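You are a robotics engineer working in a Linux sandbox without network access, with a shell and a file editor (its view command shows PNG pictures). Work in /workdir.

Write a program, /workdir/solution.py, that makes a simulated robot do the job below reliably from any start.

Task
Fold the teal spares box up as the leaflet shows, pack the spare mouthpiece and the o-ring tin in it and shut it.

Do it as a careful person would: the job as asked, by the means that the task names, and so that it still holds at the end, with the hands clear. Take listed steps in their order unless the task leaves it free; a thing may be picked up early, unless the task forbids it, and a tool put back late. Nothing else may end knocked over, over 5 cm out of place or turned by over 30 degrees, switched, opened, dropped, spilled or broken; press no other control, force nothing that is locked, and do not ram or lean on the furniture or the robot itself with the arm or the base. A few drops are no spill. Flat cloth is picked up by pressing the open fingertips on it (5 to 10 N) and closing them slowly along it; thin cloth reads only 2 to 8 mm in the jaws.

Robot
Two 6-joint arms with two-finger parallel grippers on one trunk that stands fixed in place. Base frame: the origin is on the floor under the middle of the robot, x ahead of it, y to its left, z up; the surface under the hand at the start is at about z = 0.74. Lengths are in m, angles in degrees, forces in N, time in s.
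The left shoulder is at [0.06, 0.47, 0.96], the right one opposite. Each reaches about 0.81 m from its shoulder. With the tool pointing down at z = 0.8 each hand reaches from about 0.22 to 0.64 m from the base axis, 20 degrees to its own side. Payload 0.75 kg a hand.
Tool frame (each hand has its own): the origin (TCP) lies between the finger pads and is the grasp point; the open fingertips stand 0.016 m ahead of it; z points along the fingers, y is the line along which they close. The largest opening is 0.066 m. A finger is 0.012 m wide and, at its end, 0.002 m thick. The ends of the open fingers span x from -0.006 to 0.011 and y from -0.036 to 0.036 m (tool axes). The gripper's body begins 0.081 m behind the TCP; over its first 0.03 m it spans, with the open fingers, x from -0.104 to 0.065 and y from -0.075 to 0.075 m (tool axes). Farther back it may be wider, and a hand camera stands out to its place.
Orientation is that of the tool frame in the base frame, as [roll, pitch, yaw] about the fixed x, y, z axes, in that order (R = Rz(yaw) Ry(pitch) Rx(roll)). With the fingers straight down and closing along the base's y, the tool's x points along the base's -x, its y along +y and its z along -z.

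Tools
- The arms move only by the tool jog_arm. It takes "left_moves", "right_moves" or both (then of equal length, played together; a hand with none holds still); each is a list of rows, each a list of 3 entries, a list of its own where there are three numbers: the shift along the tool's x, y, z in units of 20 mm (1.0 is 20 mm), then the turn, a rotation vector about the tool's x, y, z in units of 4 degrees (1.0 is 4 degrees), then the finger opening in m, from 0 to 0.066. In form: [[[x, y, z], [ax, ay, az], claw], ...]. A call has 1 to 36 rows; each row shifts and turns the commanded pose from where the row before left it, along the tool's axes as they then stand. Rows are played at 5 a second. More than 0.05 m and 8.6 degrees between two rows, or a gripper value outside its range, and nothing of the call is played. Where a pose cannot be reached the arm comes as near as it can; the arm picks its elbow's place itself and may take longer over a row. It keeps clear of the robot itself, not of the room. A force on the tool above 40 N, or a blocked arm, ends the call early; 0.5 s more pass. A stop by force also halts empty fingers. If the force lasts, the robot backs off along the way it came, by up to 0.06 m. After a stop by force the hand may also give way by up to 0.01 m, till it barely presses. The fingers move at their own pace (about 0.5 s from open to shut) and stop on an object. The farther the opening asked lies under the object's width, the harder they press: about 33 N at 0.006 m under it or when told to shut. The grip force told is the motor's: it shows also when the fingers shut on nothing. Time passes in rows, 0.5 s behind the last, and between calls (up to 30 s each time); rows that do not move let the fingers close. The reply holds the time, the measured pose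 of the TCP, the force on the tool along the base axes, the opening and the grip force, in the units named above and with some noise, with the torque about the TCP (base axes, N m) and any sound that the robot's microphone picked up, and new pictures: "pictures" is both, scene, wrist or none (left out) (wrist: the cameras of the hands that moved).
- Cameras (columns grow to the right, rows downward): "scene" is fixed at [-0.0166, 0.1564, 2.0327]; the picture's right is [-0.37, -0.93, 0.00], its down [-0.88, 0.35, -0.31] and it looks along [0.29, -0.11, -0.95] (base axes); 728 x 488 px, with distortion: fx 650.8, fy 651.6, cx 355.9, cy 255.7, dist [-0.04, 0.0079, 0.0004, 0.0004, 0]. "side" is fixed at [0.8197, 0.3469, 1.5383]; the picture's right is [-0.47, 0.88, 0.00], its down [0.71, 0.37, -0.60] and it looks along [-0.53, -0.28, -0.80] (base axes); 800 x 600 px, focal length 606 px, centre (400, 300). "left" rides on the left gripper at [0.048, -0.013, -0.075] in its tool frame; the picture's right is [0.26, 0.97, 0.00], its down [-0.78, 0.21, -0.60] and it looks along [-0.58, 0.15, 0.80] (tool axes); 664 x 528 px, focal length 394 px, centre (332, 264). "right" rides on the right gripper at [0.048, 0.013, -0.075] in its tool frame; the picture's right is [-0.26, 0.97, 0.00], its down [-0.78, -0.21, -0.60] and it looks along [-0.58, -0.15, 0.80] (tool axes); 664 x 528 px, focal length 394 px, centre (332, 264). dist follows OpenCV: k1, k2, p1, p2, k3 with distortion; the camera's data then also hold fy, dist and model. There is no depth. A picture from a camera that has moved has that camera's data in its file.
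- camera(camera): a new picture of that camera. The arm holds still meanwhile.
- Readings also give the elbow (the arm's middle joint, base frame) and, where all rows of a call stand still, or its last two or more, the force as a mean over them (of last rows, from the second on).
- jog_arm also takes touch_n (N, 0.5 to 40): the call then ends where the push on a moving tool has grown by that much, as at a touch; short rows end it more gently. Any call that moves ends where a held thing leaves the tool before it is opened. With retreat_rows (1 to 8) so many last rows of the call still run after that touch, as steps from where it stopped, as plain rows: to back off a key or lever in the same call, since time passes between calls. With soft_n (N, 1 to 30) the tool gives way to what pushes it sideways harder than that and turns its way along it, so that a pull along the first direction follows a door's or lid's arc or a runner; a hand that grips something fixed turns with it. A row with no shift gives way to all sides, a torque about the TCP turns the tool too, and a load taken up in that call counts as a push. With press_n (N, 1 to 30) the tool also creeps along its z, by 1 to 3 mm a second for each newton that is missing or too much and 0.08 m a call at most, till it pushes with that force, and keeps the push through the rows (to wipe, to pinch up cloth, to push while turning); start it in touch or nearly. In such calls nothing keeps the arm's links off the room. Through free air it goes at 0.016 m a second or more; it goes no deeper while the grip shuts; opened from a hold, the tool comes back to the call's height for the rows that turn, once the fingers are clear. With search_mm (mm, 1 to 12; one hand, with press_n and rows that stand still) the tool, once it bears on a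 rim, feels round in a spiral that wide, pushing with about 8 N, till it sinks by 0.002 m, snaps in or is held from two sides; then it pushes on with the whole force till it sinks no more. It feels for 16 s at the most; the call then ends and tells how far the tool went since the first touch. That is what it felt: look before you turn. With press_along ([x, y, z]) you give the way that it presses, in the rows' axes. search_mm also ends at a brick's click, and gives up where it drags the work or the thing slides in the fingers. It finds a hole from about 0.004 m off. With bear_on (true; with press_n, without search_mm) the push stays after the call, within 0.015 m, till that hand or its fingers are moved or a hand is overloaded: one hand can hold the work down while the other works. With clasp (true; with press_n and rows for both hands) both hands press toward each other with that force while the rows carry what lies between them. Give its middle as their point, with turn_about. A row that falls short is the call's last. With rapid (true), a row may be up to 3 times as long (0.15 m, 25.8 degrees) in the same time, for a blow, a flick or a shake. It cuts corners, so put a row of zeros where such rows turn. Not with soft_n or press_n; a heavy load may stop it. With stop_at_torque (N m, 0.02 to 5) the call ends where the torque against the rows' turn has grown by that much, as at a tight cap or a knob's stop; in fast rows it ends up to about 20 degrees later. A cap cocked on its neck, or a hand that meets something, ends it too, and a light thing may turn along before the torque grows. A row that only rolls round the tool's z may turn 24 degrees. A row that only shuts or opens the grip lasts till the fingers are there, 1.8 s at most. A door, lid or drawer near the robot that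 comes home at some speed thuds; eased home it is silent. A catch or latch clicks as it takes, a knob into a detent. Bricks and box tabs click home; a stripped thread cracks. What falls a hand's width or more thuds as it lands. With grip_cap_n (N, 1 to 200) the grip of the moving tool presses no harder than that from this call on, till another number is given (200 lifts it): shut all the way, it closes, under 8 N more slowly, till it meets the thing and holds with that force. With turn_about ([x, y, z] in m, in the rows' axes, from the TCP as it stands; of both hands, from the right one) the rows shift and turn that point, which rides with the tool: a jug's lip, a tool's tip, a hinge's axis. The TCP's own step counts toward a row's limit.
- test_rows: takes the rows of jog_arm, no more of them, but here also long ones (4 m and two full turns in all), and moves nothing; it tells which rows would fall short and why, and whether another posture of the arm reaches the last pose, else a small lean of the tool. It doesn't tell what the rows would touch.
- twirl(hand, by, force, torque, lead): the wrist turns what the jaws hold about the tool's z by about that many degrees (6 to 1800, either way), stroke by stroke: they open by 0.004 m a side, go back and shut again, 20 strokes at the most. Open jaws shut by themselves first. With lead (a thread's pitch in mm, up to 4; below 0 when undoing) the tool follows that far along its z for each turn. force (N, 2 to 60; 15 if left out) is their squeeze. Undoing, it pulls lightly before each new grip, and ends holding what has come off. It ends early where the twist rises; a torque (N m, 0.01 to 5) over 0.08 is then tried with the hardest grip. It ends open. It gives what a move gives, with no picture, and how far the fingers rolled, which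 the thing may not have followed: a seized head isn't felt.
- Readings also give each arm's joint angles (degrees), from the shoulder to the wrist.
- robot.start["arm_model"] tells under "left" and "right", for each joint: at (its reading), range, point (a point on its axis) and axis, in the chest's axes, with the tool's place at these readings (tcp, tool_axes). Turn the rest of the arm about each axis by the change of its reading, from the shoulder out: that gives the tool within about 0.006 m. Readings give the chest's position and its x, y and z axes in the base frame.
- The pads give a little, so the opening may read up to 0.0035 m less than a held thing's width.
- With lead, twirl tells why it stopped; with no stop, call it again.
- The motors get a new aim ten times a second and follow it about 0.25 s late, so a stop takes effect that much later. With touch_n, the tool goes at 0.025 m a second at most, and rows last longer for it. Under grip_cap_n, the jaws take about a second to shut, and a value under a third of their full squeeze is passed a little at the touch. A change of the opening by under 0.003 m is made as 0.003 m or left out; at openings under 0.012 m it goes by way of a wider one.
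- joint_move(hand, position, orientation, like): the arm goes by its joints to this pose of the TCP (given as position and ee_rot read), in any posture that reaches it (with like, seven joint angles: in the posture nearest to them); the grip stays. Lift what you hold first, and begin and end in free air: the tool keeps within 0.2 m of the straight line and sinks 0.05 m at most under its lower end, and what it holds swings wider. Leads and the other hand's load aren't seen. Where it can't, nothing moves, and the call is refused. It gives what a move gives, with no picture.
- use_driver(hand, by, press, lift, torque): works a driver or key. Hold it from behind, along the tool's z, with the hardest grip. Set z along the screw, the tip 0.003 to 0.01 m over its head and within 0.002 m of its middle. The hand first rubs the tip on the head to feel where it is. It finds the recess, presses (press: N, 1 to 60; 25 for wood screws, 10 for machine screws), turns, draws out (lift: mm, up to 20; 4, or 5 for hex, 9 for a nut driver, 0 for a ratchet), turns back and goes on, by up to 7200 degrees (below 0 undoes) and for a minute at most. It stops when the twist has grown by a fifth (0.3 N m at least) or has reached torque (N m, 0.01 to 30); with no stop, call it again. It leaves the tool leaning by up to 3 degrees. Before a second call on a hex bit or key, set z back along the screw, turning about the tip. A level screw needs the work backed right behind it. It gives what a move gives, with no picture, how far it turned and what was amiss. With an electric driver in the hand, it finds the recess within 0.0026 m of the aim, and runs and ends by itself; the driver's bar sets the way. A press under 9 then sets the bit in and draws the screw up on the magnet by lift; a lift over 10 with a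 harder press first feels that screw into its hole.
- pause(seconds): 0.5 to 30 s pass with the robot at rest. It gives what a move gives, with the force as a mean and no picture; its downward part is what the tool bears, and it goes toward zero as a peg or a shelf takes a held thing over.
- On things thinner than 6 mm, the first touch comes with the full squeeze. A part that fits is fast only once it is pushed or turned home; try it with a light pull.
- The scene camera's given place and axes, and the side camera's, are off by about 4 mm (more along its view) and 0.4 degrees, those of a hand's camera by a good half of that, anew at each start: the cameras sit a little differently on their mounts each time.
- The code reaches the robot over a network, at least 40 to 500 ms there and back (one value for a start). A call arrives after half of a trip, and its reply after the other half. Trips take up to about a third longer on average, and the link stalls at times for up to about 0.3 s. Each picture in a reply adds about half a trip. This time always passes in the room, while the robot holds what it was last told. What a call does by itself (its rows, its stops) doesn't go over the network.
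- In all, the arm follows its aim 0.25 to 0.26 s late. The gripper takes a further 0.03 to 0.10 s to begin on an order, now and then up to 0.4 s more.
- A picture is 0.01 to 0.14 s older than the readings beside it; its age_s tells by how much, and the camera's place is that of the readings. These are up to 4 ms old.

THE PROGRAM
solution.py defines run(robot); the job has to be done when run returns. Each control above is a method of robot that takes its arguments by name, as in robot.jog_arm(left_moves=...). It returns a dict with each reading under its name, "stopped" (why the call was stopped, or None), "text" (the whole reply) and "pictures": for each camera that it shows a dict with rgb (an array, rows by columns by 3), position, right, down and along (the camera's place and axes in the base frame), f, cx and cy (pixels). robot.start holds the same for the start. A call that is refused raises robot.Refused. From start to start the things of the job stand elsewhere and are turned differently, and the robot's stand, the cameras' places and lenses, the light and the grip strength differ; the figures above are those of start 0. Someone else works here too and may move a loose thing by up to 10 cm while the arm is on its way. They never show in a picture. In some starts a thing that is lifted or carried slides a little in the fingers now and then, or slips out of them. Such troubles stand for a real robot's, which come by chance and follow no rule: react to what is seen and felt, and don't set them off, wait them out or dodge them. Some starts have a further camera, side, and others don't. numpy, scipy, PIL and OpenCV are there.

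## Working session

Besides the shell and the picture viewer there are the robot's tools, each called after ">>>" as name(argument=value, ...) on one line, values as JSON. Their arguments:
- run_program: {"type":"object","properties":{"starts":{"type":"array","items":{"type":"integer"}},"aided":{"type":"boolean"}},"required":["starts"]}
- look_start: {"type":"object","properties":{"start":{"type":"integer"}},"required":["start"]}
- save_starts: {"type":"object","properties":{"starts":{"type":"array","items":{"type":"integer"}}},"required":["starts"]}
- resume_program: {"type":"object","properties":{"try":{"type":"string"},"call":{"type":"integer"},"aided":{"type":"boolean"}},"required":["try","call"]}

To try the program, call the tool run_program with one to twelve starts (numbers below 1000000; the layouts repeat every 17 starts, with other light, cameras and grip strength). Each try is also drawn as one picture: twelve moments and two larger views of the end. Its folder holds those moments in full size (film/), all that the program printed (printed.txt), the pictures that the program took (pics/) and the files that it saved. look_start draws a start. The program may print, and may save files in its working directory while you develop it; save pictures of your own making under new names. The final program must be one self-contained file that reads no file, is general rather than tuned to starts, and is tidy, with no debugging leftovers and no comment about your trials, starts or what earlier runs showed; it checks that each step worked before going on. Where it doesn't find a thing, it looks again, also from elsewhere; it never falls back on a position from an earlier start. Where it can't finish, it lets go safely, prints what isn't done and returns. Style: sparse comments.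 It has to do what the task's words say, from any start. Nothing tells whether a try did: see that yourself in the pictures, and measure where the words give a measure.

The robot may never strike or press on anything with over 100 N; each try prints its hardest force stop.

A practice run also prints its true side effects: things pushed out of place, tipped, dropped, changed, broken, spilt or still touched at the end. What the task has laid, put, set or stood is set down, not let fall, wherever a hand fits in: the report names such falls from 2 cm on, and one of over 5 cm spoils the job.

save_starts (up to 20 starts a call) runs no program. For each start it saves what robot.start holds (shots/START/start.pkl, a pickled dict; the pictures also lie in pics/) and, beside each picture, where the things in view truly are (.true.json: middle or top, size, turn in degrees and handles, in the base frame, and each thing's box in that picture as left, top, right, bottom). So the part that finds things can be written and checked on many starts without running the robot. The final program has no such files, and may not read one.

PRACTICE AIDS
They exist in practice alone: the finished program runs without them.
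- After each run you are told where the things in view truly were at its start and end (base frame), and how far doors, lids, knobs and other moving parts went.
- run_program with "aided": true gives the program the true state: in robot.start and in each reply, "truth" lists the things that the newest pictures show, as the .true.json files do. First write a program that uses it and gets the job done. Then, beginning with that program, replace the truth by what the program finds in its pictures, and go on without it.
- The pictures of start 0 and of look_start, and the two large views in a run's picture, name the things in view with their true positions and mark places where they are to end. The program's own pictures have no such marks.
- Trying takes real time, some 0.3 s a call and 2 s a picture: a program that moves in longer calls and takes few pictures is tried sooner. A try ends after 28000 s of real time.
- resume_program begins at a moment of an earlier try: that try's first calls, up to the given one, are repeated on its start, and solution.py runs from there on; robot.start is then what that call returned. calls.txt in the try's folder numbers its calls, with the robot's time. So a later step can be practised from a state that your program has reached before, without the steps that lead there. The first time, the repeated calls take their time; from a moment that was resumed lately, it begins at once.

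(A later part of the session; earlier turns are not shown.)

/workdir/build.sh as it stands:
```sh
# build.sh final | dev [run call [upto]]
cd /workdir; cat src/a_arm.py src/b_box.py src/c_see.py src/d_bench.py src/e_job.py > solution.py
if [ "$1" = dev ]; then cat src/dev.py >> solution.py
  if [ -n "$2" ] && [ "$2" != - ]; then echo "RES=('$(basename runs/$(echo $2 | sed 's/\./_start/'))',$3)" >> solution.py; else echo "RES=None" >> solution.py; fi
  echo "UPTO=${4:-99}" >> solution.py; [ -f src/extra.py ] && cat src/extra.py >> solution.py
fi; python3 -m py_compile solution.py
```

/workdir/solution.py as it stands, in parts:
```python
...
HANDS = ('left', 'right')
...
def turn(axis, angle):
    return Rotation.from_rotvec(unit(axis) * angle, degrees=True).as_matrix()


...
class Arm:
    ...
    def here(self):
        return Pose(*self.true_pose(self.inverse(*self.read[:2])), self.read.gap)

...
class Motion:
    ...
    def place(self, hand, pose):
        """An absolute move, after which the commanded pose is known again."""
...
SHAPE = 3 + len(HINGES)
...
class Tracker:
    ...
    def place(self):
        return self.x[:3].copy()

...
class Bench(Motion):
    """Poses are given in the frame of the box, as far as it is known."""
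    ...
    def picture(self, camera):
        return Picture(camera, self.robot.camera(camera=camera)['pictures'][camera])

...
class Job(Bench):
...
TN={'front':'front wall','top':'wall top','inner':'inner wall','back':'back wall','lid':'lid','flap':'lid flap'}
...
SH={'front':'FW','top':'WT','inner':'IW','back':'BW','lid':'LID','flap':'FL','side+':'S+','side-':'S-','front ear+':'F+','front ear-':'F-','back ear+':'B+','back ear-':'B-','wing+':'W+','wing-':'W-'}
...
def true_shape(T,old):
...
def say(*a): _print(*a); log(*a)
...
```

>>> run_program(starts=[1,2,9,10,11,12,13,14], aided=true)

```text
start 1: the program ran to its end; ended at 1151 s after 487 calls; force stops 0; side effects: none; picture: runs/053_start1/film.png
truly, at the start (base frame, m): teal spares box middle [0.298, 0.014, 0.741], turned 23.0 degrees; spare mouthpiece middle [0.315, 0.303, 0.749], turned 6.0 degrees; teal spares box inside top [0.297, 0.015, 0.742], turned 23.0 degrees; o-ring tin middle [0.345, -0.227, 0.748], turned -112.0 degrees; teal spares box inner wall middle [0.355, -0.119, 0.741], turned to -0.0 degrees (shut 90.0, open 0.0); teal spares box wall top middle [0.344, -0.092, 0.741], turned to -0.0 degrees (shut 90.0, open 0.0); teal spares box front wall middle [0.332, -0.065, 0.741], turned to -0.0 degrees (shut 90.0, open 0.0); teal spares box right back ear middle [0.362, 0.136, 0.741], turned to 0.0 degrees (shut 90.0, open 0.0); teal spares box right lid wing middle [0.318, 0.212, 0.741], turned to 0.0 degrees (shut 90.0, open 0.0); teal spares box back wall middle [0.263, 0.094, 0.741], turned to -0.0 degrees (shut 90.0, open 0.0); teal spares box lid middle [0.23, 0.17, 0.741], turned to -0.0 degrees (shut 90.0, open 0.0); teal spares box left front ear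 middle [0.233, -0.108, 0.741], turned to -0.0 degrees (shut 90.0, open 0.0); teal spares box right front ear middle [0.431, -0.022, 0.741], turned to -0.0 degrees (shut 90.0, open 0.0); teal spares box right side middle [0.397, 0.057, 0.741], turned to -0.0 degrees (shut 90.0, open 0.0); teal spares box lid flap middle [0.199, 0.243, 0.741], turned to -0.0 degrees (shut 90.0, open 0.0); teal spares box left side middle [0.198, -0.028, 0.741], turned to -0.0 degrees (shut 90.0, open 0.0)
truly, at the end (base frame, m): teal spares box middle [0.35, -0.036, 0.741], turned -1.0 degrees; spare mouthpiece middle [0.309, -0.031, 0.763], turned -2.0 degrees; teal spares box inside top [0.35, -0.035, 0.742], turned -1.0 degrees; o-ring tin middle [0.369, -0.035, 0.75], turned -113.0 degrees; teal spares box wall top middle [0.35, -0.094, 0.795], turned to 91.4 degrees (shut 90.0, open 0.0); teal spares box front wall middle [0.35, -0.096, 0.768], turned to 89.5 degrees (shut 90.0, open 0.0); teal spares box lid flap middle [0.35, -0.087, 0.773], turned to 87.8 degrees (shut 90.0, open 0.0); teal spares box inner wall middle [0.35, -0.091, 0.768], turned to 87.9 degrees (shut 90.0, open 0.0); teal spares box right front ear middle [0.401, -0.094, 0.768], turned to 89.6 degrees (shut 90.0, open 0.0); teal spares box left front ear middle [0.298, -0.093, 0.768], turned to 89.6 degrees (shut 90.0, open 0.0); teal spares box lid middle [0.35, -0.03, 0.795], turned to 92.0 degrees (shut 90.0, open 0.0); teal spares box right lid wing middle [0.428, -0.034, 0.775], turned to 89.9 degrees (shut 90.0, open 0.0); teal spares box left lid wing middle [0.273, -0.033, 0.775], turned to 90.3 degrees (shut 90.0, open 0.0); teal spares box right side middle [0.431, -0.037, 0.768], turned to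 89.9 degrees (shut 90.0, open 0.0); teal spares box left side middle [0.269, -0.035, 0.768], turned to 89.9 degrees (shut 90.0, open 0.0); teal spares box back wall middle [0.351, 0.025, 0.768], turned to 87.8 degrees (shut 90.0, open 0.0)
truly, parts that move: teal spares box inner wall turns from 90 (shut) to 0 (open) degrees: -0 at the start, -0 to 107.6 on the way, 87.9 at the end; teal spares box wall top turns from 90 (shut) to 0 (open) degrees: -0 at the start, -0.8 to 101.6 on the way, 91.4 at the end; teal spares box front wall turns from 90 (shut) to 0 (open) degrees: -0 at the start, -3 to 90.5 on the way, 89.5 at the end; teal spares box right back ear turns from 90 (shut) to 0 (open) degrees: 0 at the start, -21.6 to 149.8 on the way, 89.5 at the end; teal spares box right lid wing turns from 90 (shut) to 0 (open) degrees: 0 at the start, 0 to 151.4 on the way, 89.9 at the end; teal spares box back wall turns from 90 (shut) to 0 (open) degrees: -0 at the start, -1.2 to 90.7 on the way, 87.8 at the end; teal spares box lid turns from 90 (shut) to 0 (open) degrees: -0 at the start, -0.5 to 92.8 on the way, 92 at the end; teal spares box left front ear turns from 90 (shut) to 0 (open) degrees: -0 at the start, -27.8 to 149.1 on the way, 89.6 at the end
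The box is folded, packed and shut.
retries: ['lift a side wall x2', 'latch the front wall x2', 'shut the lid x2'] calls 487 pics 126 real 1638s cpu 64s 05:13:05

start 2: the program ran to its end; ended at 990 s after 487 calls; force stops 0; side effects: none; picture: runs/053_start2/film.png
truly, at the start (base frame, m): teal spares box middle [0.277, 0.1, 0.741], turned -23.0 degrees; spare mouthpiece middle [0.32, 0.405, 0.749], turned 0.0 degrees; teal spares box inside top [0.277, 0.101, 0.742], turned -23.0 degrees; o-ring tin middle [0.325, -0.131, 0.748], turned -89.0 degrees; teal spares box right front ear middle [0.343, -0.021, 0.741], turned to -0.0 degrees (shut 90.0, open 0.0); teal spares box wall top middle [0.232, -0.007, 0.741], turned to -0.0 degrees (shut 90.0, open 0.0); teal spares box front wall middle [0.243, 0.02, 0.741], turned to -0.0 degrees (shut 90.0, open 0.0); teal spares box inner wall middle [0.221, -0.034, 0.741], turned to -0.0 degrees (shut 90.0, open 0.0); teal spares box right side middle [0.377, 0.058, 0.741], turned to -0.0 degrees (shut 90.0, open 0.0); teal spares box lid flap middle [0.373, 0.329, 0.741], turned to -0.0 degrees (shut 90.0, open 0.0); teal spares box lid middle [0.342, 0.257, 0.741], turned to -0.0 degrees (shut 90.0, open 0.0); teal spares box left front ear middle [0.144, 0.062, 0.741], turned to -0.0 degrees (shut 90.0, open 0.0); teal spares box right lid wing middle [0.434, 0.222, 0.741], turned to 0.0 degrees (shut 90.0, open 0.0); teal spares box left lid wing middle [0.254, 0.297, 0.741], turned to 0.0 degrees (shut 90.0, open 0.0); teal spares box left side middle [0.177, 0.142, 0.741], turned to -0.0 degrees (shut 90.0, open 0.0); teal spares box right back ear middle [0.409, 0.138, 0.741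], turned to 0.0 degrees (shut 90.0, open 0.0)
truly, at the end (base frame, m): teal spares box middle [0.35, -0.014, 0.741], turned -1.0 degrees; spare mouthpiece middle [0.321, -0.011, 0.751], turned 89.0 degrees; teal spares box inside top [0.35, -0.012, 0.742], turned -1.0 degrees; o-ring tin middle [0.383, -0.013, 0.75], turned -90.0 degrees; teal spares box wall top middle [0.348, -0.071, 0.795], turned to 90.4 degrees (shut 90.0, open 0.0); teal spares box front wall middle [0.348, -0.073, 0.768], turned to 89.5 degrees (shut 90.0, open 0.0); teal spares box lid flap middle [0.348, -0.065, 0.771], turned to 87.3 degrees (shut 90.0, open 0.0); teal spares box inner wall middle [0.348, -0.068, 0.768], turned to 88.9 degrees (shut 90.0, open 0.0); teal spares box right front ear middle [0.4, -0.072, 0.768], turned to 89.6 degrees (shut 90.0, open 0.0); teal spares box left front ear middle [0.296, -0.07, 0.768], turned to 89.6 degrees (shut 90.0, open 0.0); teal spares box lid middle [0.35, -0.008, 0.795], turned to 92.6 degrees (shut 90.0, open 0.0); teal spares box right lid wing middle [0.427, -0.013, 0.775], turned to 89.4 degrees (shut 90.0, open 0.0); teal spares box left lid wing middle [0.272, -0.009, 0.775], turned to 90.4 degrees (shut 90.0, open 0.0); teal spares box right side middle [0.431, -0.016, 0.768], turned to 89.5 degrees (shut 90.0, open 0.0); teal spares box left side middle [0.269, -0.012, 0.768], turned to 89.8 degrees (shut 90.0, open 0.0); blue hose middle [0.452, -0.305, 0.744]
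truly, parts that move: teal spares box right front ear turns from 90 (shut) to 0 (open) degrees: -0 at the start, -16.7 to 148.8 on the way, 89.6 at the end; teal spares box wall top turns from 90 (shut) to 0 (open) degrees: -0 at the start, -0.8 to 101.1 on the way, 90.4 at the end; teal spares box front wall turns from 90 (shut) to 0 (open) degrees: -0 at the start, -0.4 to 90.5 on the way, 89.5 at the end; teal spares box inner wall turns from 90 (shut) to 0 (open) degrees: -0 at the start, -0.8 to 105.7 on the way, 88.9 at the end; teal spares box right side turns from 90 (shut) to 0 (open) degrees: -0 at the start, -0 to 145.5 on the way, 89.5 at the end; teal spares box lid flap turns from 90 (shut) to 0 (open) degrees: -0 at the start, -13.1 to 128 on the way, 87.3 at the end; teal spares box lid turns from 90 (shut) to 0 (open) degrees: -0 at the start, -0.4 to 93.1 on the way, 92.6 at the end; teal spares box left front ear turns from 90 (shut) to 0 (open) degrees: -0 at the start, -27.7 to 150.1 on the way, 89.6 at the end
The box is folded, packed and shut.
retries: ['lift a side wall x2', 'lift the front wall x2', 'latch the front wall x2'] calls 487 pics 124 real 1503s cpu 60s 05:13:04

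start 9: the program ran to its end; ended at 1072 s after 454 calls; force stops 0; side effects: none; picture: runs/053_start9/film.png
truly, at the start (base frame, m): teal spares box middle [0.304, 0.042, 0.741], turned 7.0 degrees; spare mouthpiece middle [0.32, 0.355, 0.749], turned 0.0 degrees; teal spares box inside top [0.304, 0.043, 0.742], turned 7.0 degrees; o-ring tin middle [0.341, -0.186, 0.748], turned -64.0 degrees; teal spares box front wall middle [0.315, -0.044, 0.741], turned to -0.0 degrees (shut 90.0, open 0.0); teal spares box wall top middle [0.318, -0.073, 0.741], turned to -0.0 degrees (shut 90.0, open 0.0); teal spares box inner wall middle [0.322, -0.102, 0.741], turned to -0.0 degrees (shut 90.0, open 0.0); teal spares box right front ear middle [0.422, -0.031, 0.741], turned to -0.0 degrees (shut 90.0, open 0.0); teal spares box right side middle [0.411, 0.055, 0.741], turned to -0.0 degrees (shut 90.0, open 0.0); teal spares box right lid wing middle [0.38, 0.225, 0.741], turned to 0.0 degrees (shut 90.0, open 0.0); teal spares box left front ear middle [0.208, -0.057, 0.741], turned to -0.0 degrees (shut 90.0, open 0.0); teal spares box lid flap middle [0.274, 0.289, 0.741], turned to -0.0 degrees (shut 90.0, open 0.0); teal spares box left side middle [0.197, 0.029, 0.741], turned to -0.0 degrees (shut 90.0, open 0.0); teal spares box back wall middle [0.294, 0.128, 0.741], turned to -0.0 degrees (shut 90.0, open 0.0); spares box leaflet middle [0.622, 0.147, 0.873], turned -81.0 degrees; teal spares box lid middle [0.283, 0.21, 0.741], turned to -0.0 degrees (shut 90.0, open 0.0)
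truly, at the end (base frame, m): teal spares box middle [0.343, -0.009, 0.741], turned -1.0 degrees; spare mouthpiece middle [0.31, -0.005, 0.751], turned 89.0 degrees; teal spares box inside top [0.343, -0.008, 0.742], turned -1.0 degrees; o-ring tin middle [0.371, -0.007, 0.75], turned -63.0 degrees; teal spares box wall top middle [0.342, -0.066, 0.795], turned to 90.3 degrees (shut 90.0, open 0.0); teal spares box front wall middle [0.342, -0.069, 0.768], turned to 89.5 degrees (shut 90.0, open 0.0); teal spares box inner wall middle [0.342, -0.064, 0.768], turned to 88.9 degrees (shut 90.0, open 0.0); teal spares box lid flap middle [0.342, -0.06, 0.771], turned to 86.9 degrees (shut 90.0, open 0.0); teal spares box right front ear middle [0.394, -0.067, 0.768], turned to 89.6 degrees (shut 90.0, open 0.0); teal spares box left front ear middle [0.29, -0.065, 0.768], turned to 89.6 degrees (shut 90.0, open 0.0); teal spares box lid middle [0.343, -0.003, 0.794], turned to 93.0 degrees (shut 90.0, open 0.0); teal spares box right lid wing middle [0.421, -0.008, 0.774], turned to 90.1 degrees (shut 90.0, open 0.0); teal spares box right side middle [0.424, -0.011, 0.768], turned to 89.5 degrees (shut 90.0, open 0.0); teal spares box left lid wing middle [0.266, -0.005, 0.774], turned to 90.3 degrees (shut 90.0, open 0.0); teal spares box left side middle [0.262, -0.007, 0.768], turned to 89.9 degrees (shut 90.0, open 0.0); teal spares box back wall middle [0.344, 0.052, 0.768], turned to 87.8 degrees (shut 90.0, open 0.0)
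truly, parts that move: teal spares box front wall turns from 90 (shut) to 0 (open) degrees: -0 at the start, -0.5 to 90.5 on the way, 89.5 at the end; teal spares box wall top turns from 90 (shut) to 0 (open) degrees: -0 at the start, -0.7 to 101.7 on the way, 90.3 at the end; teal spares box inner wall turns from 90 (shut) to 0 (open) degrees: -0 at the start, -0 to 107.2 on the way, 88.9 at the end; teal spares box right front ear turns from 90 (shut) to 0 (open) degrees: -0 at the start, -19.8 to 149.6 on the way, 89.6 at the end; teal spares box right side turns from 90 (shut) to 0 (open) degrees: -0 at the start, -0 to 146.4 on the way, 89.5 at the end; teal spares box right lid wing turns from 90 (shut) to 0 (open) degrees: 0 at the start, 0 to 151.9 on the way, 90.1 at the end; teal spares box left front ear turns from 90 (shut) to 0 (open) degrees: -0 at the start, -27.7 to 150.1 on the way, 89.6 at the end; teal spares box lid flap turns from 90 (shut) to 0 (open) degrees: -0 at the start, -14.8 to 121.3 on the way, 86.9 at the end
The box is folded, packed and shut.
retries: ['latch the front wall x2'] calls 454 pics 120 real 1507s cpu 60s 05:13:30

start 10: the program ran to its end; ended at 1356 s after 567 calls; force stops 1, the hardest at 45 N; side effects: none; picture: runs/053_start10/film.png
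truly, at the start (base frame, m): teal spares box middle [0.425, -0.092, 0.741], turned -12.0 degrees; spare mouthpiece middle [0.459, 0.229, 0.749], turned -25.0 degrees; teal spares box inside top [0.425, -0.091, 0.742], turned -12.0 degrees; o-ring tin middle [0.49, -0.318, 0.748], turned -66.0 degrees; teal spares box left lid wing middle [0.367, 0.098, 0.741], turned to 0.0 degrees (shut 90.0, open 0.0); teal spares box wall top middle [0.4, -0.205, 0.741], turned to -0.0 degrees (shut 90.0, open 0.0); teal spares box inner wall middle [0.394, -0.234, 0.741], turned to -0.0 degrees (shut 90.0, open 0.0); teal spares box front wall middle [0.406, -0.177, 0.741], turned to -0.0 degrees (shut 90.0, open 0.0); teal spares box left back ear middle [0.338, 0.015, 0.741], turned to 0.0 degrees (shut 90.0, open 0.0); teal spares box left front ear middle [0.301, -0.154, 0.741], turned to -0.0 degrees (shut 90.0, open 0.0); teal spares box lid middle [0.461, 0.074, 0.741], turned to -0.0 degrees (shut 90.0, open 0.0); teal spares box lid flap middle [0.478, 0.151, 0.741], turned to -0.0 degrees (shut 90.0, open 0.0); teal spares box back wall middle [0.443, -0.007, 0.741], turned to -0.0 degrees (shut 90.0, open 0.0); teal spares box left side middle [0.319, -0.069, 0.741], turned to -0.0 degrees (shut 90.0, open 0.0); teal spares box right front ear middle [0.512, -0.2, 0.741], turned to -0.0 degrees (shut 90.0, open 0.0); teal spares box right side middle [0.531, -0.115, 0.741], turned to -0.0 degrees (shut 90.0, open 0.0)
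truly, at the end (base frame, m): teal spares box middle [0.357, -0.06, 0.741], turned 1.0 degrees; spare mouthpiece middle [0.328, -0.054, 0.751], turned 92.0 degrees; teal spares box inside top [0.357, -0.059, 0.742], turned 1.0 degrees; o-ring tin middle [0.389, -0.057, 0.75], turned -65.0 degrees; teal spares box wall top middle [0.358, -0.117, 0.795], turned to 91.2 degrees (shut 90.0, open 0.0); teal spares box front wall middle [0.358, -0.12, 0.768], turned to 89.5 degrees (shut 90.0, open 0.0); teal spares box inner wall middle [0.358, -0.114, 0.768], turned to 88.0 degrees (shut 90.0, open 0.0); teal spares box lid flap middle [0.358, -0.111, 0.769], turned to 86.4 degrees (shut 90.0, open 0.0); teal spares box right front ear middle [0.41, -0.116, 0.768], turned to 89.6 degrees (shut 90.0, open 0.0); teal spares box left front ear middle [0.306, -0.118, 0.768], turned to 89.6 degrees (shut 90.0, open 0.0); teal spares box lid middle [0.357, -0.054, 0.794], turned to 93.5 degrees (shut 90.0, open 0.0); teal spares box right lid wing middle [0.434, -0.055, 0.774], turned to 89.5 degrees (shut 90.0, open 0.0); teal spares box right side middle [0.438, -0.058, 0.768], turned to 89.5 degrees (shut 90.0, open 0.0); teal spares box left lid wing middle [0.279, -0.059, 0.774], turned to 89.7 degrees (shut 90.0, open 0.0); teal spares box left side middle [0.276, -0.062, 0.768], turned to 89.9 degrees (shut 90.0, open 0.0); teal spares box back wall middle [0.355, 0.001, 0.768], turned to 87.8 degrees (shut 90.0, open 0.0)
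truly, parts that move: teal spares box left lid wing turns from 90 (shut) to 0 (open) degrees: 0 at the start, 0 to 151.8 on the way, 89.7 at the end; teal spares box wall top turns from 90 (shut) to 0 (open) degrees: -0 at the start, -0.8 to 101.5 on the way, 91.2 at the end; teal spares box inner wall turns from 90 (shut) to 0 (open) degrees: -0 at the start, -0 to 105.9 on the way, 88 at the end; teal spares box front wall turns from 90 (shut) to 0 (open) degrees: -0 at the start, -1.9 to 90.4 on the way, 89.5 at the end; teal spares box left back ear turns from 90 (shut) to 0 (open) degrees: 0 at the start, -27.7 to 149.9 on the way, 89.5 at the end; teal spares box left front ear turns from 90 (shut) to 0 (open) degrees: -0 at the start, -27.7 to 150.4 on the way, 89.6 at the end; teal spares box lid turns from 90 (shut) to 0 (open) degrees: -0 at the start, -0.4 to 93.5 on the way, 93.5 at the end; teal spares box lid flap turns from 90 (shut) to 0 (open) degrees: -0 at the start, -14 to 113.8 on the way, 86.4 at the end
pack the mouthpiece: the mouthpiece slipped from the fingers
pack the mouthpiece: the mouthpiece was missed
The box is folded, packed and shut.
retries: ['slide the blank into reach x3', 'latch the front wall x2', 'pack the mouthpiece x3', 'shut the lid x3'] calls 567 pics 150 real 1901s cpu 106s 05:13:06

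start 11: the program ran to its end; ended at 955 s after 486 calls; force stops 0; side effects: none; picture: runs/053_start11/film.png
truly, at the start (base frame, m): teal spares box middle [0.389, -0.123, 0.741], turned -1.0 degrees; spare mouthpiece middle [0.337, 0.202, 0.749], turned -10.0 degrees; teal spares box inside top [0.389, -0.122, 0.742], turned -1.0 degrees; o-ring tin middle [0.366, -0.351, 0.748], turned -72.0 degrees; teal spares box lid middle [0.391, 0.047, 0.741], turned to -0.0 degrees (shut 90.0, open 0.0); teal spares box left lid wing middle [0.293, 0.051, 0.741], turned to 0.0 degrees (shut 90.0, open 0.0); teal spares box back wall middle [0.39, -0.036, 0.741], turned to -0.0 degrees (shut 90.0, open 0.0); teal spares box lid flap middle [0.392, 0.126, 0.741], turned to -0.0 degrees (shut 90.0, open 0.0); teal spares box left back ear middle [0.282, -0.036, 0.741], turned to 0.0 degrees (shut 90.0, open 0.0); teal spares box inner wall middle [0.387, -0.268, 0.741], turned to -0.0 degrees (shut 90.0, open 0.0); teal spares box wall top middle [0.388, -0.239, 0.741], turned to -0.0 degrees (shut 90.0, open 0.0); teal spares box right lid wing middle [0.488, 0.049, 0.741], turned to 0.0 degrees (shut 90.0, open 0.0); blue hose middle [0.502, -0.505, 0.744]; teal spares box front wall middle [0.388, -0.21, 0.741], turned to -0.0 degrees (shut 90.0, open 0.0); teal spares box right back ear middle [0.498, -0.038, 0.741], turned to 0.0 degrees (shut 90.0, open 0.0); teal spares box right front ear middle [0.496, -0.211, 0.741], turned to -0.0 degrees (shut 90.0, open 0.0)
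truly, at the end (base frame, m): teal spares box middle [0.348, -0.037, 0.741], turned -3.0 degrees; spare mouthpiece middle [0.316, -0.032, 0.751], turned 89.0 degrees; o-ring tin middle [0.378, -0.035, 0.75], turned -75.0 degrees; teal spares box wall top middle [0.345, -0.094, 0.795], turned to 90.5 degrees (shut 90.0, open 0.0); teal spares box front wall middle [0.345, -0.097, 0.768], turned to 89.5 degrees (shut 90.0, open 0.0); teal spares box lid flap middle [0.346, -0.088, 0.772], turned to 87.6 degrees (shut 90.0, open 0.0); teal spares box inner wall middle [0.345, -0.091, 0.768], turned to 88.8 degrees (shut 90.0, open 0.0); teal spares box right front ear middle [0.397, -0.096, 0.768], turned to 89.6 degrees (shut 90.0, open 0.0); teal spares box left front ear middle [0.293, -0.092, 0.768], turned to 89.6 degrees (shut 90.0, open 0.0); teal spares box lid middle [0.348, -0.031, 0.795], turned to 92.3 degrees (shut 90.0, open 0.0); teal spares box right lid wing middle [0.425, -0.038, 0.775], turned to 90.0 degrees (shut 90.0, open 0.0); teal spares box left lid wing middle [0.27, -0.031, 0.775], turned to 90.0 degrees (shut 90.0, open 0.0); teal spares box right side middle [0.429, -0.04, 0.768], turned to 89.5 degrees (shut 90.0, open 0.0); teal spares box left side middle [0.267, -0.033, 0.768], turned to 89.5 degrees (shut 90.0, open 0.0); teal spares box back wall middle [0.35, 0.024, 0.768], turned to 87.8 degrees (shut 90.0, open 0.0); teal spares box left back ear middle [0.298, 0.023, 0.768], turned to 89.5 degrees (shut 90.0, open 0.0)
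truly, parts that move: teal spares box lid turns from 90 (shut) to 0 (open) degrees: -0 at the start, -0.5 to 92.9 on the way, 92.3 at the end; teal spares box left lid wing turns from 90 (shut) to 0 (open) degrees: 0 at the start, 0 to 151.9 on the way, 90 at the end; teal spares box back wall turns from 90 (shut) to 0 (open) degrees: -0 at the start, -5 to 90.8 on the way, 87.8 at the end; teal spares box lid flap turns from 90 (shut) to 0 (open) degrees: -0 at the start, -11.9 to 126.7 on the way, 87.6 at the end; teal spares box left back ear turns from 90 (shut) to 0 (open) degrees: 0 at the start, -19.3 to 150.5 on the way, 89.5 at the end; teal spares box inner wall turns from 90 (shut) to 0 (open) degrees: -0 at the start, -0 to 107.6 on the way, 88.8 at the end; teal spares box wall top turns from 90 (shut) to 0 (open) degrees: -0 at the start, -0.8 to 99.5 on the way, 90.5 at the end; teal spares box right lid wing turns from 90 (shut) to 0 (open) degrees: 0 at the start, 0 to 151.8 on the way, 90 at the end
The box is folded, packed and shut.
retries: ['slide the blank into reach x2', 'latch the front wall x2', 'shut the lid x2'] calls 486 pics 127 real 1455s cpu 91s 05:13:31

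start 12: the program ran to its end; ended at 925 s after 491 calls; force stops 0; side effects: none; picture: runs/053_start12/film.png
truly, at the start (base frame, m): teal spares box middle [0.297, -0.043, 0.741], turned 15.0 degrees; spare mouthpiece middle [0.33, 0.246, 0.749], turned 24.0 degrees; teal spares box inside top [0.297, -0.042, 0.742], turned 15.0 degrees; o-ring tin middle [0.354, -0.313, 0.748], turned -114.0 degrees; teal spares box inner wall middle [0.334, -0.183, 0.741], turned to -0.0 degrees (shut 90.0, open 0.0); teal spares box wall top middle [0.327, -0.155, 0.741], turned to -0.0 degrees (shut 90.0, open 0.0); teal spares box front wall middle [0.319, -0.127, 0.741], turned to -0.0 degrees (shut 90.0, open 0.0); teal spares box right lid wing middle [0.348, 0.149, 0.741], turned to 0.0 degrees (shut 90.0, open 0.0); teal spares box right front ear middle [0.423, -0.1, 0.741], turned to -0.0 degrees (shut 90.0, open 0.0); teal spares box right back ear middle [0.38, 0.067, 0.741], turned to 0.0 degrees (shut 90.0, open 0.0); teal spares box lid middle [0.255, 0.121, 0.741], turned to -0.0 degrees (shut 90.0, open 0.0); teal spares box back wall middle [0.276, 0.041, 0.741], turned to -0.0 degrees (shut 90.0, open 0.0); teal spares box left front ear middle [0.215, -0.154, 0.741], turned to -0.0 degrees (shut 90.0, open 0.0); teal spares box lid flap middle [0.235, 0.198, 0.741], turned to -0.0 degrees (shut 90.0, open 0.0); teal spares box right side middle [0.402, -0.016, 0.741], turned to -0.0 degrees (shut 90.0, open 0.0); spares box leaflet middle [0.619, -0.101, 0.873], turned -98.0 degrees
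truly, at the end (base frame, m): teal spares box middle [0.363, -0.004, 0.741], turned -2.0 degrees; spare mouthpiece middle [0.335, -0.002, 0.763], turned 0.0 degrees; teal spares box inside top [0.363, -0.003, 0.742], turned -2.0 degrees; o-ring tin middle [0.404, -0.004, 0.75], turned -116.0 degrees; teal spares box wall top middle [0.361, -0.062, 0.795], turned to 89.9 degrees (shut 90.0, open 0.0); teal spares box front wall middle [0.361, -0.064, 0.768], turned to 89.5 degrees (shut 90.0, open 0.0); teal spares box inner wall middle [0.361, -0.059, 0.768], turned to 89.3 degrees (shut 90.0, open 0.0); teal spares box lid flap middle [0.361, -0.055, 0.77], turned to 86.8 degrees (shut 90.0, open 0.0); teal spares box right front ear middle [0.412, -0.063, 0.768], turned to 89.6 degrees (shut 90.0, open 0.0); teal spares box left front ear middle [0.309, -0.06, 0.768], turned to 89.6 degrees (shut 90.0, open 0.0); teal spares box lid middle [0.363, 0.001, 0.794], turned to 93.1 degrees (shut 90.0, open 0.0); teal spares box right lid wing middle [0.44, -0.004, 0.774], turned to 89.9 degrees (shut 90.0, open 0.0); teal spares box right side middle [0.443, -0.007, 0.768], turned to 90.3 degrees (shut 90.0, open 0.0); teal spares box left lid wing middle [0.285, 0.001, 0.774], turned to 89.6 degrees (shut 90.0, open 0.0); teal spares box left side middle [0.282, -0.001, 0.768], turned to 90.1 degrees (shut 90.0, open 0.0); teal spares box back wall middle [0.365, 0.056, 0.768], turned to 87.8 degrees (shut 90.0, open 0.0)
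truly, parts that move: teal spares box inner wall turns from 90 (shut) to 0 (open) degrees: -0 at the start, -0 to 107.8 on the way, 89.3 at the end; teal spares box wall top turns from 90 (shut) to 0 (open) degrees: -0 at the start, -0.7 to 101.9 on the way, 89.9 at the end; teal spares box front wall turns from 90 (shut) to 0 (open) degrees: -0 at the start, -2.3 to 90.4 on the way, 89.5 at the end; teal spares box right lid wing turns from 90 (shut) to 0 (open) degrees: 0 at the start, 0 to 151.9 on the way, 89.9 at the end; teal spares box right front ear turns from 90 (shut) to 0 (open) degrees: -0 at the start, -18.5 to 149.8 on the way, 89.6 at the end; teal spares box right back ear turns from 90 (shut) to 0 (open) degrees: 0 at the start, -18.5 to 150.4 on the way, 89.5 at the end; teal spares box lid turns from 90 (shut) to 0 (open) degrees: -0 at the start, -0.4 to 93.1 on the way, 93.1 at the end; teal spares box back wall turns from 90 (shut) to 0 (open) degrees: -0 at the start, -1 to 90.5 on the way, 87.8 at the end
The box is folded, packed and shut.
retries: ['latch the front wall x2', 'pack the mouthpiece x2'] calls 491 pics 129 real 1378s cpu 60s 05:13:27

start 13: the program ran to its end; ended at 1076 s after 510 calls; force stops 0; side effects: none; picture: runs/053_start13/film.png
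truly, at the start (base frame, m): teal spares box middle [0.41, -0.109, 0.741], turned 21.0 degrees; spare mouthpiece middle [0.427, 0.206, 0.749], turned 29.0 degrees; teal spares box inside top [0.41, -0.108, 0.742], turned 21.0 degrees; o-ring tin middle [0.426, -0.336, 0.748], turned -95.0 degrees; teal spares box lid middle [0.351, 0.05, 0.741], turned to -0.0 degrees (shut 90.0, open 0.0); teal spares box lid flap middle [0.323, 0.123, 0.741], turned to -0.0 degrees (shut 90.0, open 0.0); teal spares box right lid wing middle [0.441, 0.087, 0.741], turned to 0.0 degrees (shut 90.0, open 0.0); teal spares box back wall middle [0.38, -0.028, 0.741], turned to -0.0 degrees (shut 90.0, open 0.0); teal spares box left lid wing middle [0.258, 0.018, 0.741], turned to 0.0 degrees (shut 90.0, open 0.0); teal spares box right back ear middle [0.481, 0.009, 0.741], turned to 0.0 degrees (shut 90.0, open 0.0); teal spares box left back ear middle [0.279, -0.067, 0.741], turned to 0.0 degrees (shut 90.0, open 0.0); teal spares box inner wall middle [0.461, -0.245, 0.741], turned to -0.0 degrees (shut 90.0, open 0.0); teal spares box right side middle [0.512, -0.071, 0.741], turned to -0.0 degrees (shut 90.0, open 0.0); teal spares box left side middle [0.309, -0.147, 0.741], turned to -0.0 degrees (shut 90.0, open 0.0); blue hose middle [0.552, -0.505, 0.744]; teal spares box wall top middle [0.451, -0.218, 0.741], turned to -0.0 degrees (shut 90.0, open 0.0)
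truly, at the end (base frame, m): teal spares box middle [0.358, -0.007, 0.741], turned 0.0 degrees; spare mouthpiece middle [0.332, -0.003, 0.751], turned 90.0 degrees; teal spares box inside top [0.358, -0.006, 0.742], turned 0.0 degrees; o-ring tin middle [0.396, -0.01, 0.75], turned -96.0 degrees; teal spares box wall top middle [0.358, -0.065, 0.795], turned to 90.3 degrees (shut 90.0, open 0.0); teal spares box front wall middle [0.358, -0.067, 0.768], turned to 89.5 degrees (shut 90.0, open 0.0); teal spares box lid flap middle [0.358, -0.058, 0.771], turned to 87.0 degrees (shut 90.0, open 0.0); teal spares box inner wall middle [0.358, -0.062, 0.768], turned to 88.9 degrees (shut 90.0, open 0.0); teal spares box right front ear middle [0.41, -0.065, 0.768], turned to 89.6 degrees (shut 90.0, open 0.0); teal spares box left front ear middle [0.306, -0.064, 0.768], turned to 89.6 degrees (shut 90.0, open 0.0); teal spares box lid middle [0.358, -0.002, 0.794], turned to 92.9 degrees (shut 90.0, open 0.0); teal spares box right lid wing middle [0.436, -0.005, 0.774], turned to 89.9 degrees (shut 90.0, open 0.0); teal spares box left lid wing middle [0.281, -0.004, 0.774], turned to 90.6 degrees (shut 90.0, open 0.0); teal spares box right side middle [0.439, -0.008, 0.768], turned to 89.9 degrees (shut 90.0, open 0.0); teal spares box left side middle [0.277, -0.007, 0.768], turned to 90.0 degrees (shut 90.0, open 0.0); teal spares box back wall middle [0.359, 0.054, 0.768], turned to 87.8 degrees (shut 90.0, open 0.0)
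truly, parts that move: teal spares box lid turns from 90 (shut) to 0 (open) degrees: -0 at the start, -0.5 to 93.6 on the way, 92.9 at the end; teal spares box lid flap turns from 90 (shut) to 0 (open) degrees: -0 at the start, -18.9 to 120.3 on the way, 87 at the end; teal spares box right lid wing turns from 90 (shut) to 0 (open) degrees: 0 at the start, 0 to 151.5 on the way, 89.9 at the end; teal spares box back wall turns from 90 (shut) to 0 (open) degrees: -0 at the start, -3 to 90.5 on the way, 87.8 at the end; teal spares box left lid wing turns from 90 (shut) to 0 (open) degrees: 0 at the start, 0 to 152.7 on the way, 90.6 at the end; teal spares box right back ear turns from 90 (shut) to 0 (open) degrees: 0 at the start, -20.7 to 150.8 on the way, 89.5 at the end; teal spares box left back ear turns from 90 (shut) to 0 (open) degrees: 0 at the start, -27.7 to 150.4 on the way, 89.5 at the end; teal spares box inner wall turns from 90 (shut) to 0 (open) degrees: -0 at the start, -0 to 108 on the way, 88.9 at the end
pack the mouthpiece: the mouthpiece was missed
The box is folded, packed and shut.
retries: ['slide the blank into reach x3', 'latch the front wall x2', 'pack the mouthpiece x2'] calls 510 pics 135 real 1569s cpu 74s 05:13:05

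start 14: the program ran to its end; ended at 1052 s after 509 calls; force stops 0; side effects: none; picture: runs/053_start14/film.png
truly, at the start (base frame, m): teal spares box middle [0.396, -0.089, 0.741], turned 9.0 degrees; spare mouthpiece middle [0.394, 0.242, 0.749], turned 2.0 degrees; teal spares box inside top [0.396, -0.088, 0.742], turned 9.0 degrees; o-ring tin middle [0.451, -0.318, 0.748], turned -84.0 degrees; teal spares box front wall middle [0.409, -0.175, 0.741], turned to -0.0 degrees (shut 90.0, open 0.0); teal spares box wall top middle [0.413, -0.204, 0.741], turned to -0.0 degrees (shut 90.0, open 0.0); teal spares box left front ear middle [0.302, -0.19, 0.741], turned to -0.0 degrees (shut 90.0, open 0.0); teal spares box inner wall middle [0.417, -0.232, 0.741], turned to -0.0 degrees (shut 90.0, open 0.0); teal spares box left side middle [0.289, -0.105, 0.741], turned to -0.0 degrees (shut 90.0, open 0.0); teal spares box left lid wing middle [0.274, 0.068, 0.741], turned to 0.0 degrees (shut 90.0, open 0.0); teal spares box left back ear middle [0.276, -0.02, 0.741], turned to 0.0 degrees (shut 90.0, open 0.0); teal spares box lid middle [0.37, 0.079, 0.741], turned to -0.0 degrees (shut 90.0, open 0.0); teal spares box right front ear middle [0.515, -0.158, 0.741], turned to -0.0 degrees (shut 90.0, open 0.0); teal spares box lid flap middle [0.359, 0.157, 0.741], turned to -0.0 degrees (shut 90.0, open 0.0); teal spares box back wall middle [0.383, -0.003, 0.741], turned to -0.0 degrees (shut 90.0, open 0.0); teal spares box right side middle [0.503, -0.073, 0.741], turned to -0.0 degrees (shut 90.0, open 0.0)
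truly, at the end (base frame, m): teal spares box middle [0.346, -0.005, 0.741], turned -1.0 degrees; spare mouthpiece middle [0.309, -0.001, 0.763], turned -3.0 degrees; teal spares box inside top [0.346, -0.004, 0.742], turned -1.0 degrees; o-ring tin middle [0.371, -0.003, 0.75], turned -85.0 degrees; teal spares box wall top middle [0.345, -0.063, 0.795], turned to 89.7 degrees (shut 90.0, open 0.0); teal spares box front wall middle [0.345, -0.065, 0.768], turned to 89.5 degrees (shut 90.0, open 0.0); teal spares box lid flap middle [0.345, -0.056, 0.771], turned to 87.1 degrees (shut 90.0, open 0.0); teal spares box inner wall middle [0.345, -0.06, 0.768], turned to 89.6 degrees (shut 90.0, open 0.0); teal spares box right front ear middle [0.397, -0.063, 0.768], turned to 89.6 degrees (shut 90.0, open 0.0); teal spares box left front ear middle [0.293, -0.062, 0.768], turned to 89.6 degrees (shut 90.0, open 0.0); teal spares box lid middle [0.346, 0.001, 0.794], turned to 92.8 degrees (shut 90.0, open 0.0); teal spares box right lid wing middle [0.423, -0.004, 0.774], turned to 90.0 degrees (shut 90.0, open 0.0); teal spares box left lid wing middle [0.268, -0.001, 0.774], turned to 89.9 degrees (shut 90.0, open 0.0); teal spares box right side middle [0.427, -0.006, 0.768], turned to 89.9 degrees (shut 90.0, open 0.0); teal spares box left side middle [0.265, -0.004, 0.768], turned to 89.5 degrees (shut 90.0, open 0.0); teal spares box back wall middle [0.347, 0.056, 0.768], turned to 87.8 degrees (shut 90.0, open 0.0)
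truly, parts that move: teal spares box front wall turns from 90 (shut) to 0 (open) degrees: -0 at the start, -1.6 to 90.4 on the way, 89.5 at the end; teal spares box wall top turns from 90 (shut) to 0 (open) degrees: -0 at the start, -0.8 to 101.7 on the way, 89.7 at the end; teal spares box left front ear turns from 90 (shut) to 0 (open) degrees: -0 at the start, -19.4 to 149.4 on the way, 89.6 at the end; teal spares box inner wall turns from 90 (shut) to 0 (open) degrees: -0 at the start, -0 to 108.1 on the way, 89.6 at the end; teal spares box left side turns from 90 (shut) to 0 (open) degrees: -0 at the start, -0 to 146.2 on the way, 89.5 at the end; teal spares box left lid wing turns from 90 (shut) to 0 (open) degrees: 0 at the start, 0 to 151.8 on the way, 89.9 at the end; teal spares box left back ear turns from 90 (shut) to 0 (open) degrees: 0 at the start, -19.3 to 150.4 on the way, 89.5 at the end; teal spares box lid turns from 90 (shut) to 0 (open) degrees: -0 at the start, -0.4 to 93 on the way, 92.8 at the end
set the mouthpiece aside: the mouthpiece slipped from the fingers
The box is folded, packed and shut.
retries: ['set the mouthpiece aside x2', 'slide the blank into reach x2', 'latch the front wall x2', 'raise the back wall x2'] calls 509 pics 132 real 1523s cpu 66s 05:13:30
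```

```bash
cd /workdir; cp -r src old/src_053; for s in 1 10 11; do echo == $s; sed -n '/STEP 5/,$p' runs/053_start$s/log.txt | grep -v -e MARK -e put_in -e 'spot tin' | cut -c1-150; done; for s in 12 13; do echo == $s; sed -n '/STEP 5/,/STEP 6/p' runs/053_start$s/log.txt | grep -v -e MARK -e put_in | cut -c1-130; done; echo == 14;  sed -n '/STEP 0/,/STEP 1/p' runs/053_start14/log.txt | cut -c1-130
```

```text
== 1
#404 spot mouthpiece left [314.2 303.8 -86. ] e[  -0.8    0.8 -182. ] 
#406 spot mouthpiece left [314.2 304.3 -86. ] e[  -0.8    1.3 -182. ] 
#418 spot mouthpiece left [302.4  -2.2  -2. ] e[ -4.6   0.8 -89. ] 
#420 > ls [348 -9 -1.0] e(-1.7 -1.7 -0.1) IW88(+2) n1 192/35
#444 > rs [348 -9 -1.1] e(-1.4 -1.3 -0.0) IW88(+2) LID27(+2) W-92 n3 135/34
#450 shut lr [348 -9 -1.1] e(-0.7 -1.6 0.1) IW88(+2) W-90(+2) n1 188/31
#466 > lrs [351 -36 -0.1] e(-2.0 -1.3 -0.2) IW88(+2) BW49(-3) LID37(+3) FL69 S+90(+1) n12 414/128
#471 shut lr [351 -36 -0.1] e(-1.3 -1.4 0.1) IW88(+2) LID37(+2) n1 200/26
#487 > lrs [350 -36 -0.6] e(-0.7 -1.2 0.1) IW88(+2) BW88 LID92(+3) FL88(-3)~8 n4 519/82
retries: ['lift a side wall x2', 'latch the front wall x2', 'shut the lid x2'] calls 487 pics 126 real 1638s cpu 64s 05:13:05
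== 10
#416 spot mouthpiece left [390.5 329.2  66. ] e[-1.5  3.2  0. ] 
#418 spot mouthpiece left [390.7 329.   66. ] e[-1.3  3.   0. ] 
   #420 STOP stopped in row 1 (left hand): the force on the tool passed its limit at 45 N (the readings
#421 FAILED pack the mouthpiece the mouthpiece slipped from the fingers
#433 > lrs [356 -9 -0.7] e(-0.4 2.2 0.0) IW88(+2) n3 546/150
#440 spot mouthpiece left [392.9 328.8  66. ] e[-0.1  2.8  0. ] 
#442 spot mouthpiece left [392.4 328.8  66. ] e[-0.6  2.8  0. ] 
#444 FAILED pack the mouthpiece the mouthpiece was missed
#456 > lrs [356 -9 -0.7] e(-0.1 2.4 0.0) IW88(+2) n3 546/127
#463 spot mouthpiece left [396.  328.1  66. ] e[0.  3.1 0. ] 
#465 spot mouthpiece left [396.1 328.   66. ] e[0.1 3.  0. ] 
#477 spot mouthpiece left [323.8  -2.5  -2. ] e[  -3.2    0.5 -181. ] 
#479 > ls [356 -11 -1.0] e(-2.7 0.9 0.5) IW88(+2) n7 146/50
#503 > rs [356 -11 -1.0] e(0.2 1.6 0.1) IW88(+2) n7 133/37
#509 shut lr [356 -10 -1.0] e(0.4 2.0 0.7) IW88(+2) n3 202/46
#525 > lrs [356 -39 0.3] e(1.1 1.4 0.1) IW88(+2) BW49(-2) LID36(+2) FL65 n12 467/146
#530 shut lr [356 -39 0.3] e(0.9 1.1 0.4) IW88(+2) n1 224/41
#546 > lrs [360 -63 1.0] e(0.8 0.9 0.2) IW88(+2) LID39 n12 391/111
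#551 shut lr [360 -63 1.0] e(0.8 0.5 0.5) IW88(+2) n3 215/51
#567 > lrs [357 -60 1.4] e(1.0 0.6 -0.1) IW88(+2) BW88 LID94(-5) FL86(+10)~8 n12 635/125
retries: ['slide the blank into reach x3', 'latch the front wall x2', 'pack the mouthpiece x3', 'shut the lid x3'] calls 567 pics 150 real 1901s cpu 1
== 11
#403 spot mouthpiece left [390.6 329.6  78. ] e[ 0.6  2.6 -1. ] 
#405 spot mouthpiece left [391. 330.  78.] e[ 1.  3. -1.] 
#417 spot mouthpiece left [316.   -5.8  -2. ] e[  -3.     1.2 -182. ] 
#419 > ls [350 -13 -1.6] e(-1.1 1.8 0.3) BW28(-3) LID24(+5) W+92 n3 192/61
#443 > rs [350 -13 -1.6] e(3.6 2.2 0.2) BW28(-4) LID24(+6) W+90(+2) n7 163/50
#449 shut lr [350 -13 -1.6] e(2.1 0.6 -0.2) BW29(-3) LID24(+4) W+90(+3) n3 173/49
#465 > lrs [350 -37 -1.9] e(4.8 1.8 0.1) BW49(-2) LID36(+2) FL69 W+90(+2) n12 487/154
#470 shut lr [350 -37 -1.9] e(3.6 1.3 0.2) n1 211/37
#486 > lrs [348 -37 -2.6] e(5.3 1.6 -0.1) BW88(+2) LID92(-4) FL88(+9)~8 S-90(+1) n12 644/132
retries: ['slide the blank into reach x2', 'latch the front wall x2', 'shut the lid x2'] calls 486 pics 127 real 1455s cpu 91s 05:13:31
== 12
#406 spot mouthpiece left [385.4 326.2 -66. ] e[ -11.6   -1.8 -180. ] 
#408 spot mouthpiece left [385.4 326.6 -66. ] e[ -11.6   -1.4 -180. ] 
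#420 spot mouthpiece left [300.3   1.6 -14. ] e[-16.7   2.6 -83. ] 
#422 > ls [363 -9 -1.5] e(-12.6 -2.1 -0.1) LID26(-3) FL60 n1 264/48
#429 spot mouthpiece left [302.1  -0.8 -18. ] e[-14.9   0.2 -87. ] 
#431 spot mouthpiece left [305.   -1.1 -18. ] e[-12.   -0.1 -87. ] 
#443 spot mouthpiece left [322.3  -3.3   2. ] e[-12.7   0.7 -88. ] 
#445 > ls [363 -7 -1.8] e(-12.7 -2.6 0.2) BW25(+3) FL60 B-86 n1 259/26
== 13
#419 spot mouthpiece left [385.9 327.5 -62. ] e[  -7.1   -1.5 -182. ] 
#421 spot mouthpiece left [386. 328. -62.] e[  -7.   -1. -182.] 
#423 FAILED pack the mouthpiece the mouthpiece was missed
#435 > lrs [356 -6 -0.1] e(-9.0 -2.6 -0.5) n5 643/111
#442 spot mouthpiece left None  MISSED [0.401, 0.244, 0.749]
#445 spot mouthpiece scene [393.6 242.4 -46. ] e[  -7.4   -1.6 -180. ] 
#448 spot mouthpiece left [392.7 242.5 -46. ] e[  -8.3   -1.5 -180. ] 
#450 spot mouthpiece left [392.8 243.1 -46. ] e[  -8.2   -0.9 -180. ] 
#462 spot mouthpiece left [318.4  -4.1  -2. ] e[ -10.6   -1.1 -182. ] 
#464 > ls [356 -6 -0.1] e(-9.1 -2.9 -0.4) n3 220/44
== 14
MARK STEP 0 27
#28 spot mouthpiece scene None  MISSED [0.394, 0.242, 0.749]
#31 spot mouthpiece left [396.5 244.1 -86. ] e[   2.5    2.1 -178. ] 
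#33 spot mouthpiece left [396.7 244.4 -86. ] e[   2.7    2.4 -178. ] 
   #36 STOP stopped in row 2 (left hand): the held thing left the tool; the commanded pose is now the 
#37 FAILED set the mouthpiece aside the mouthpiece slipped from the fingers
#49 > lrs [396 -89 8.6] e(4.6 2.6 0.6) F+-0 n1 577/9
#52 spot mouthpiece left [399.5 245.7 -82. ] e[   1.5    3.7 -180. ] 
#54 spot mouthpiece left [399.6 245.9 -82. ] e[   1.6    3.9 -180. ] 
#66 spot mouthpiece left [388.1 328.6 -82. ] e[   1.1    2.6 -180. ] 
#68 > ls [396 -89 8.6] e(5.3 3.2 0.5) n1 407/3
MARK set the mouthpiece aside 68
#69 spot tin scene None  MISSED [0.451, -0.318, 0.748]
MARK STEP 1 69
```

```bash
cd /workdir; grep -h 'STEP [57]' runs/053_start{1,10,11}/log.txt; cat > src/extra.py <<'E'
_go=Bench.go
def go(s,*a,**k):
    _go(s,*a,**k)
    f=sys._getframe(1)
    if f.f_code.co_name!='shut': return
    s.robot.T={}; s.picture('scene'); s.picture('right'); T=s.robot.T; t=true_shape(T,s.box.x[:SHAPE]); Q=turn(Z,s.box.place[2])
    say(f.f_lineno%100,'dv %.1f'%(t[1]-s.box.place[1]),' '.join('%s%.0f'%(SH[h],T[TN[h]]['now']) for h in ('back','lid','flap') if TN[h] in T),*[('%s %s F%s'%(h[0],(Q.T@(s.arms[h].here().p-s.arms[h].goal.p))[1:],np.round(Q.T@s.arms[h].force).astype(int)[1:])) for h in HANDS])
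Bench.go=go
_until=Job.until
Job.until=lambda s,w,d,a,o=(),tries=3:_until(s,w,d,a,o,1)
Job.let_go=lambda s:None
E
sh build.sh dev 053.1 445; grep -n "self.go" solution.py | sed -n '/right_tips(-80, 44), right_tips(-62.5, 44)\], left/,$p' | cut -c1-110 | head -10
```

```text
MARK STEP 5 397
MARK STEP 7 445
MARK STEP 5 409
MARK STEP 7 504
MARK STEP 5 396
MARK STEP 7 444
1290:        self.go(right=[right_tips(-80, 44), right_tips(-62.5, 44)], left=[shifted(start, 60 * Y), start])
1291:        self.go(left=[lid_tips(*row) for row in np.linspace((back, lid, 0), (90, 34, 1.5), 9)],
1293:        self.go(left=[lid_tips(90, a, 2, 2) for a in range(36, 57, 5)], right=right_tips(-62.5, 44, 3 * Y
1294:        self.go(left=lid_tips(90, 56, 2), right=[right_tips(-95, 50), right_tips(-100, 95), on_flap(56, f
1295:        self.go(left=lid_tips(90, 56, 1.5, 2), right=[on_flap(56, a, (a - flap) / 13) for a in np.linspac
1297:        self.go(rows=2, left=[lid_tips(90, row[0], 2.5, 3) for row in tuck], right=[on_flap(*row) for row
1298:        self.go(left=lid_tips(90, 74, 3), right=[right_tips(-75, 74), right_tips(-80, 44), right_tips(-62
1299:        self.go(left=[lid_tips(90, a, 4, 2) for a in (78, 82, 86, 90)] + [lid_tips(90, 90, 8, 2)],
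1302:        self.go(left=[shifted(lid_tips(90, 90), shift) for shift in (0, [0, 10, 8], [0, 40, 70])],
```

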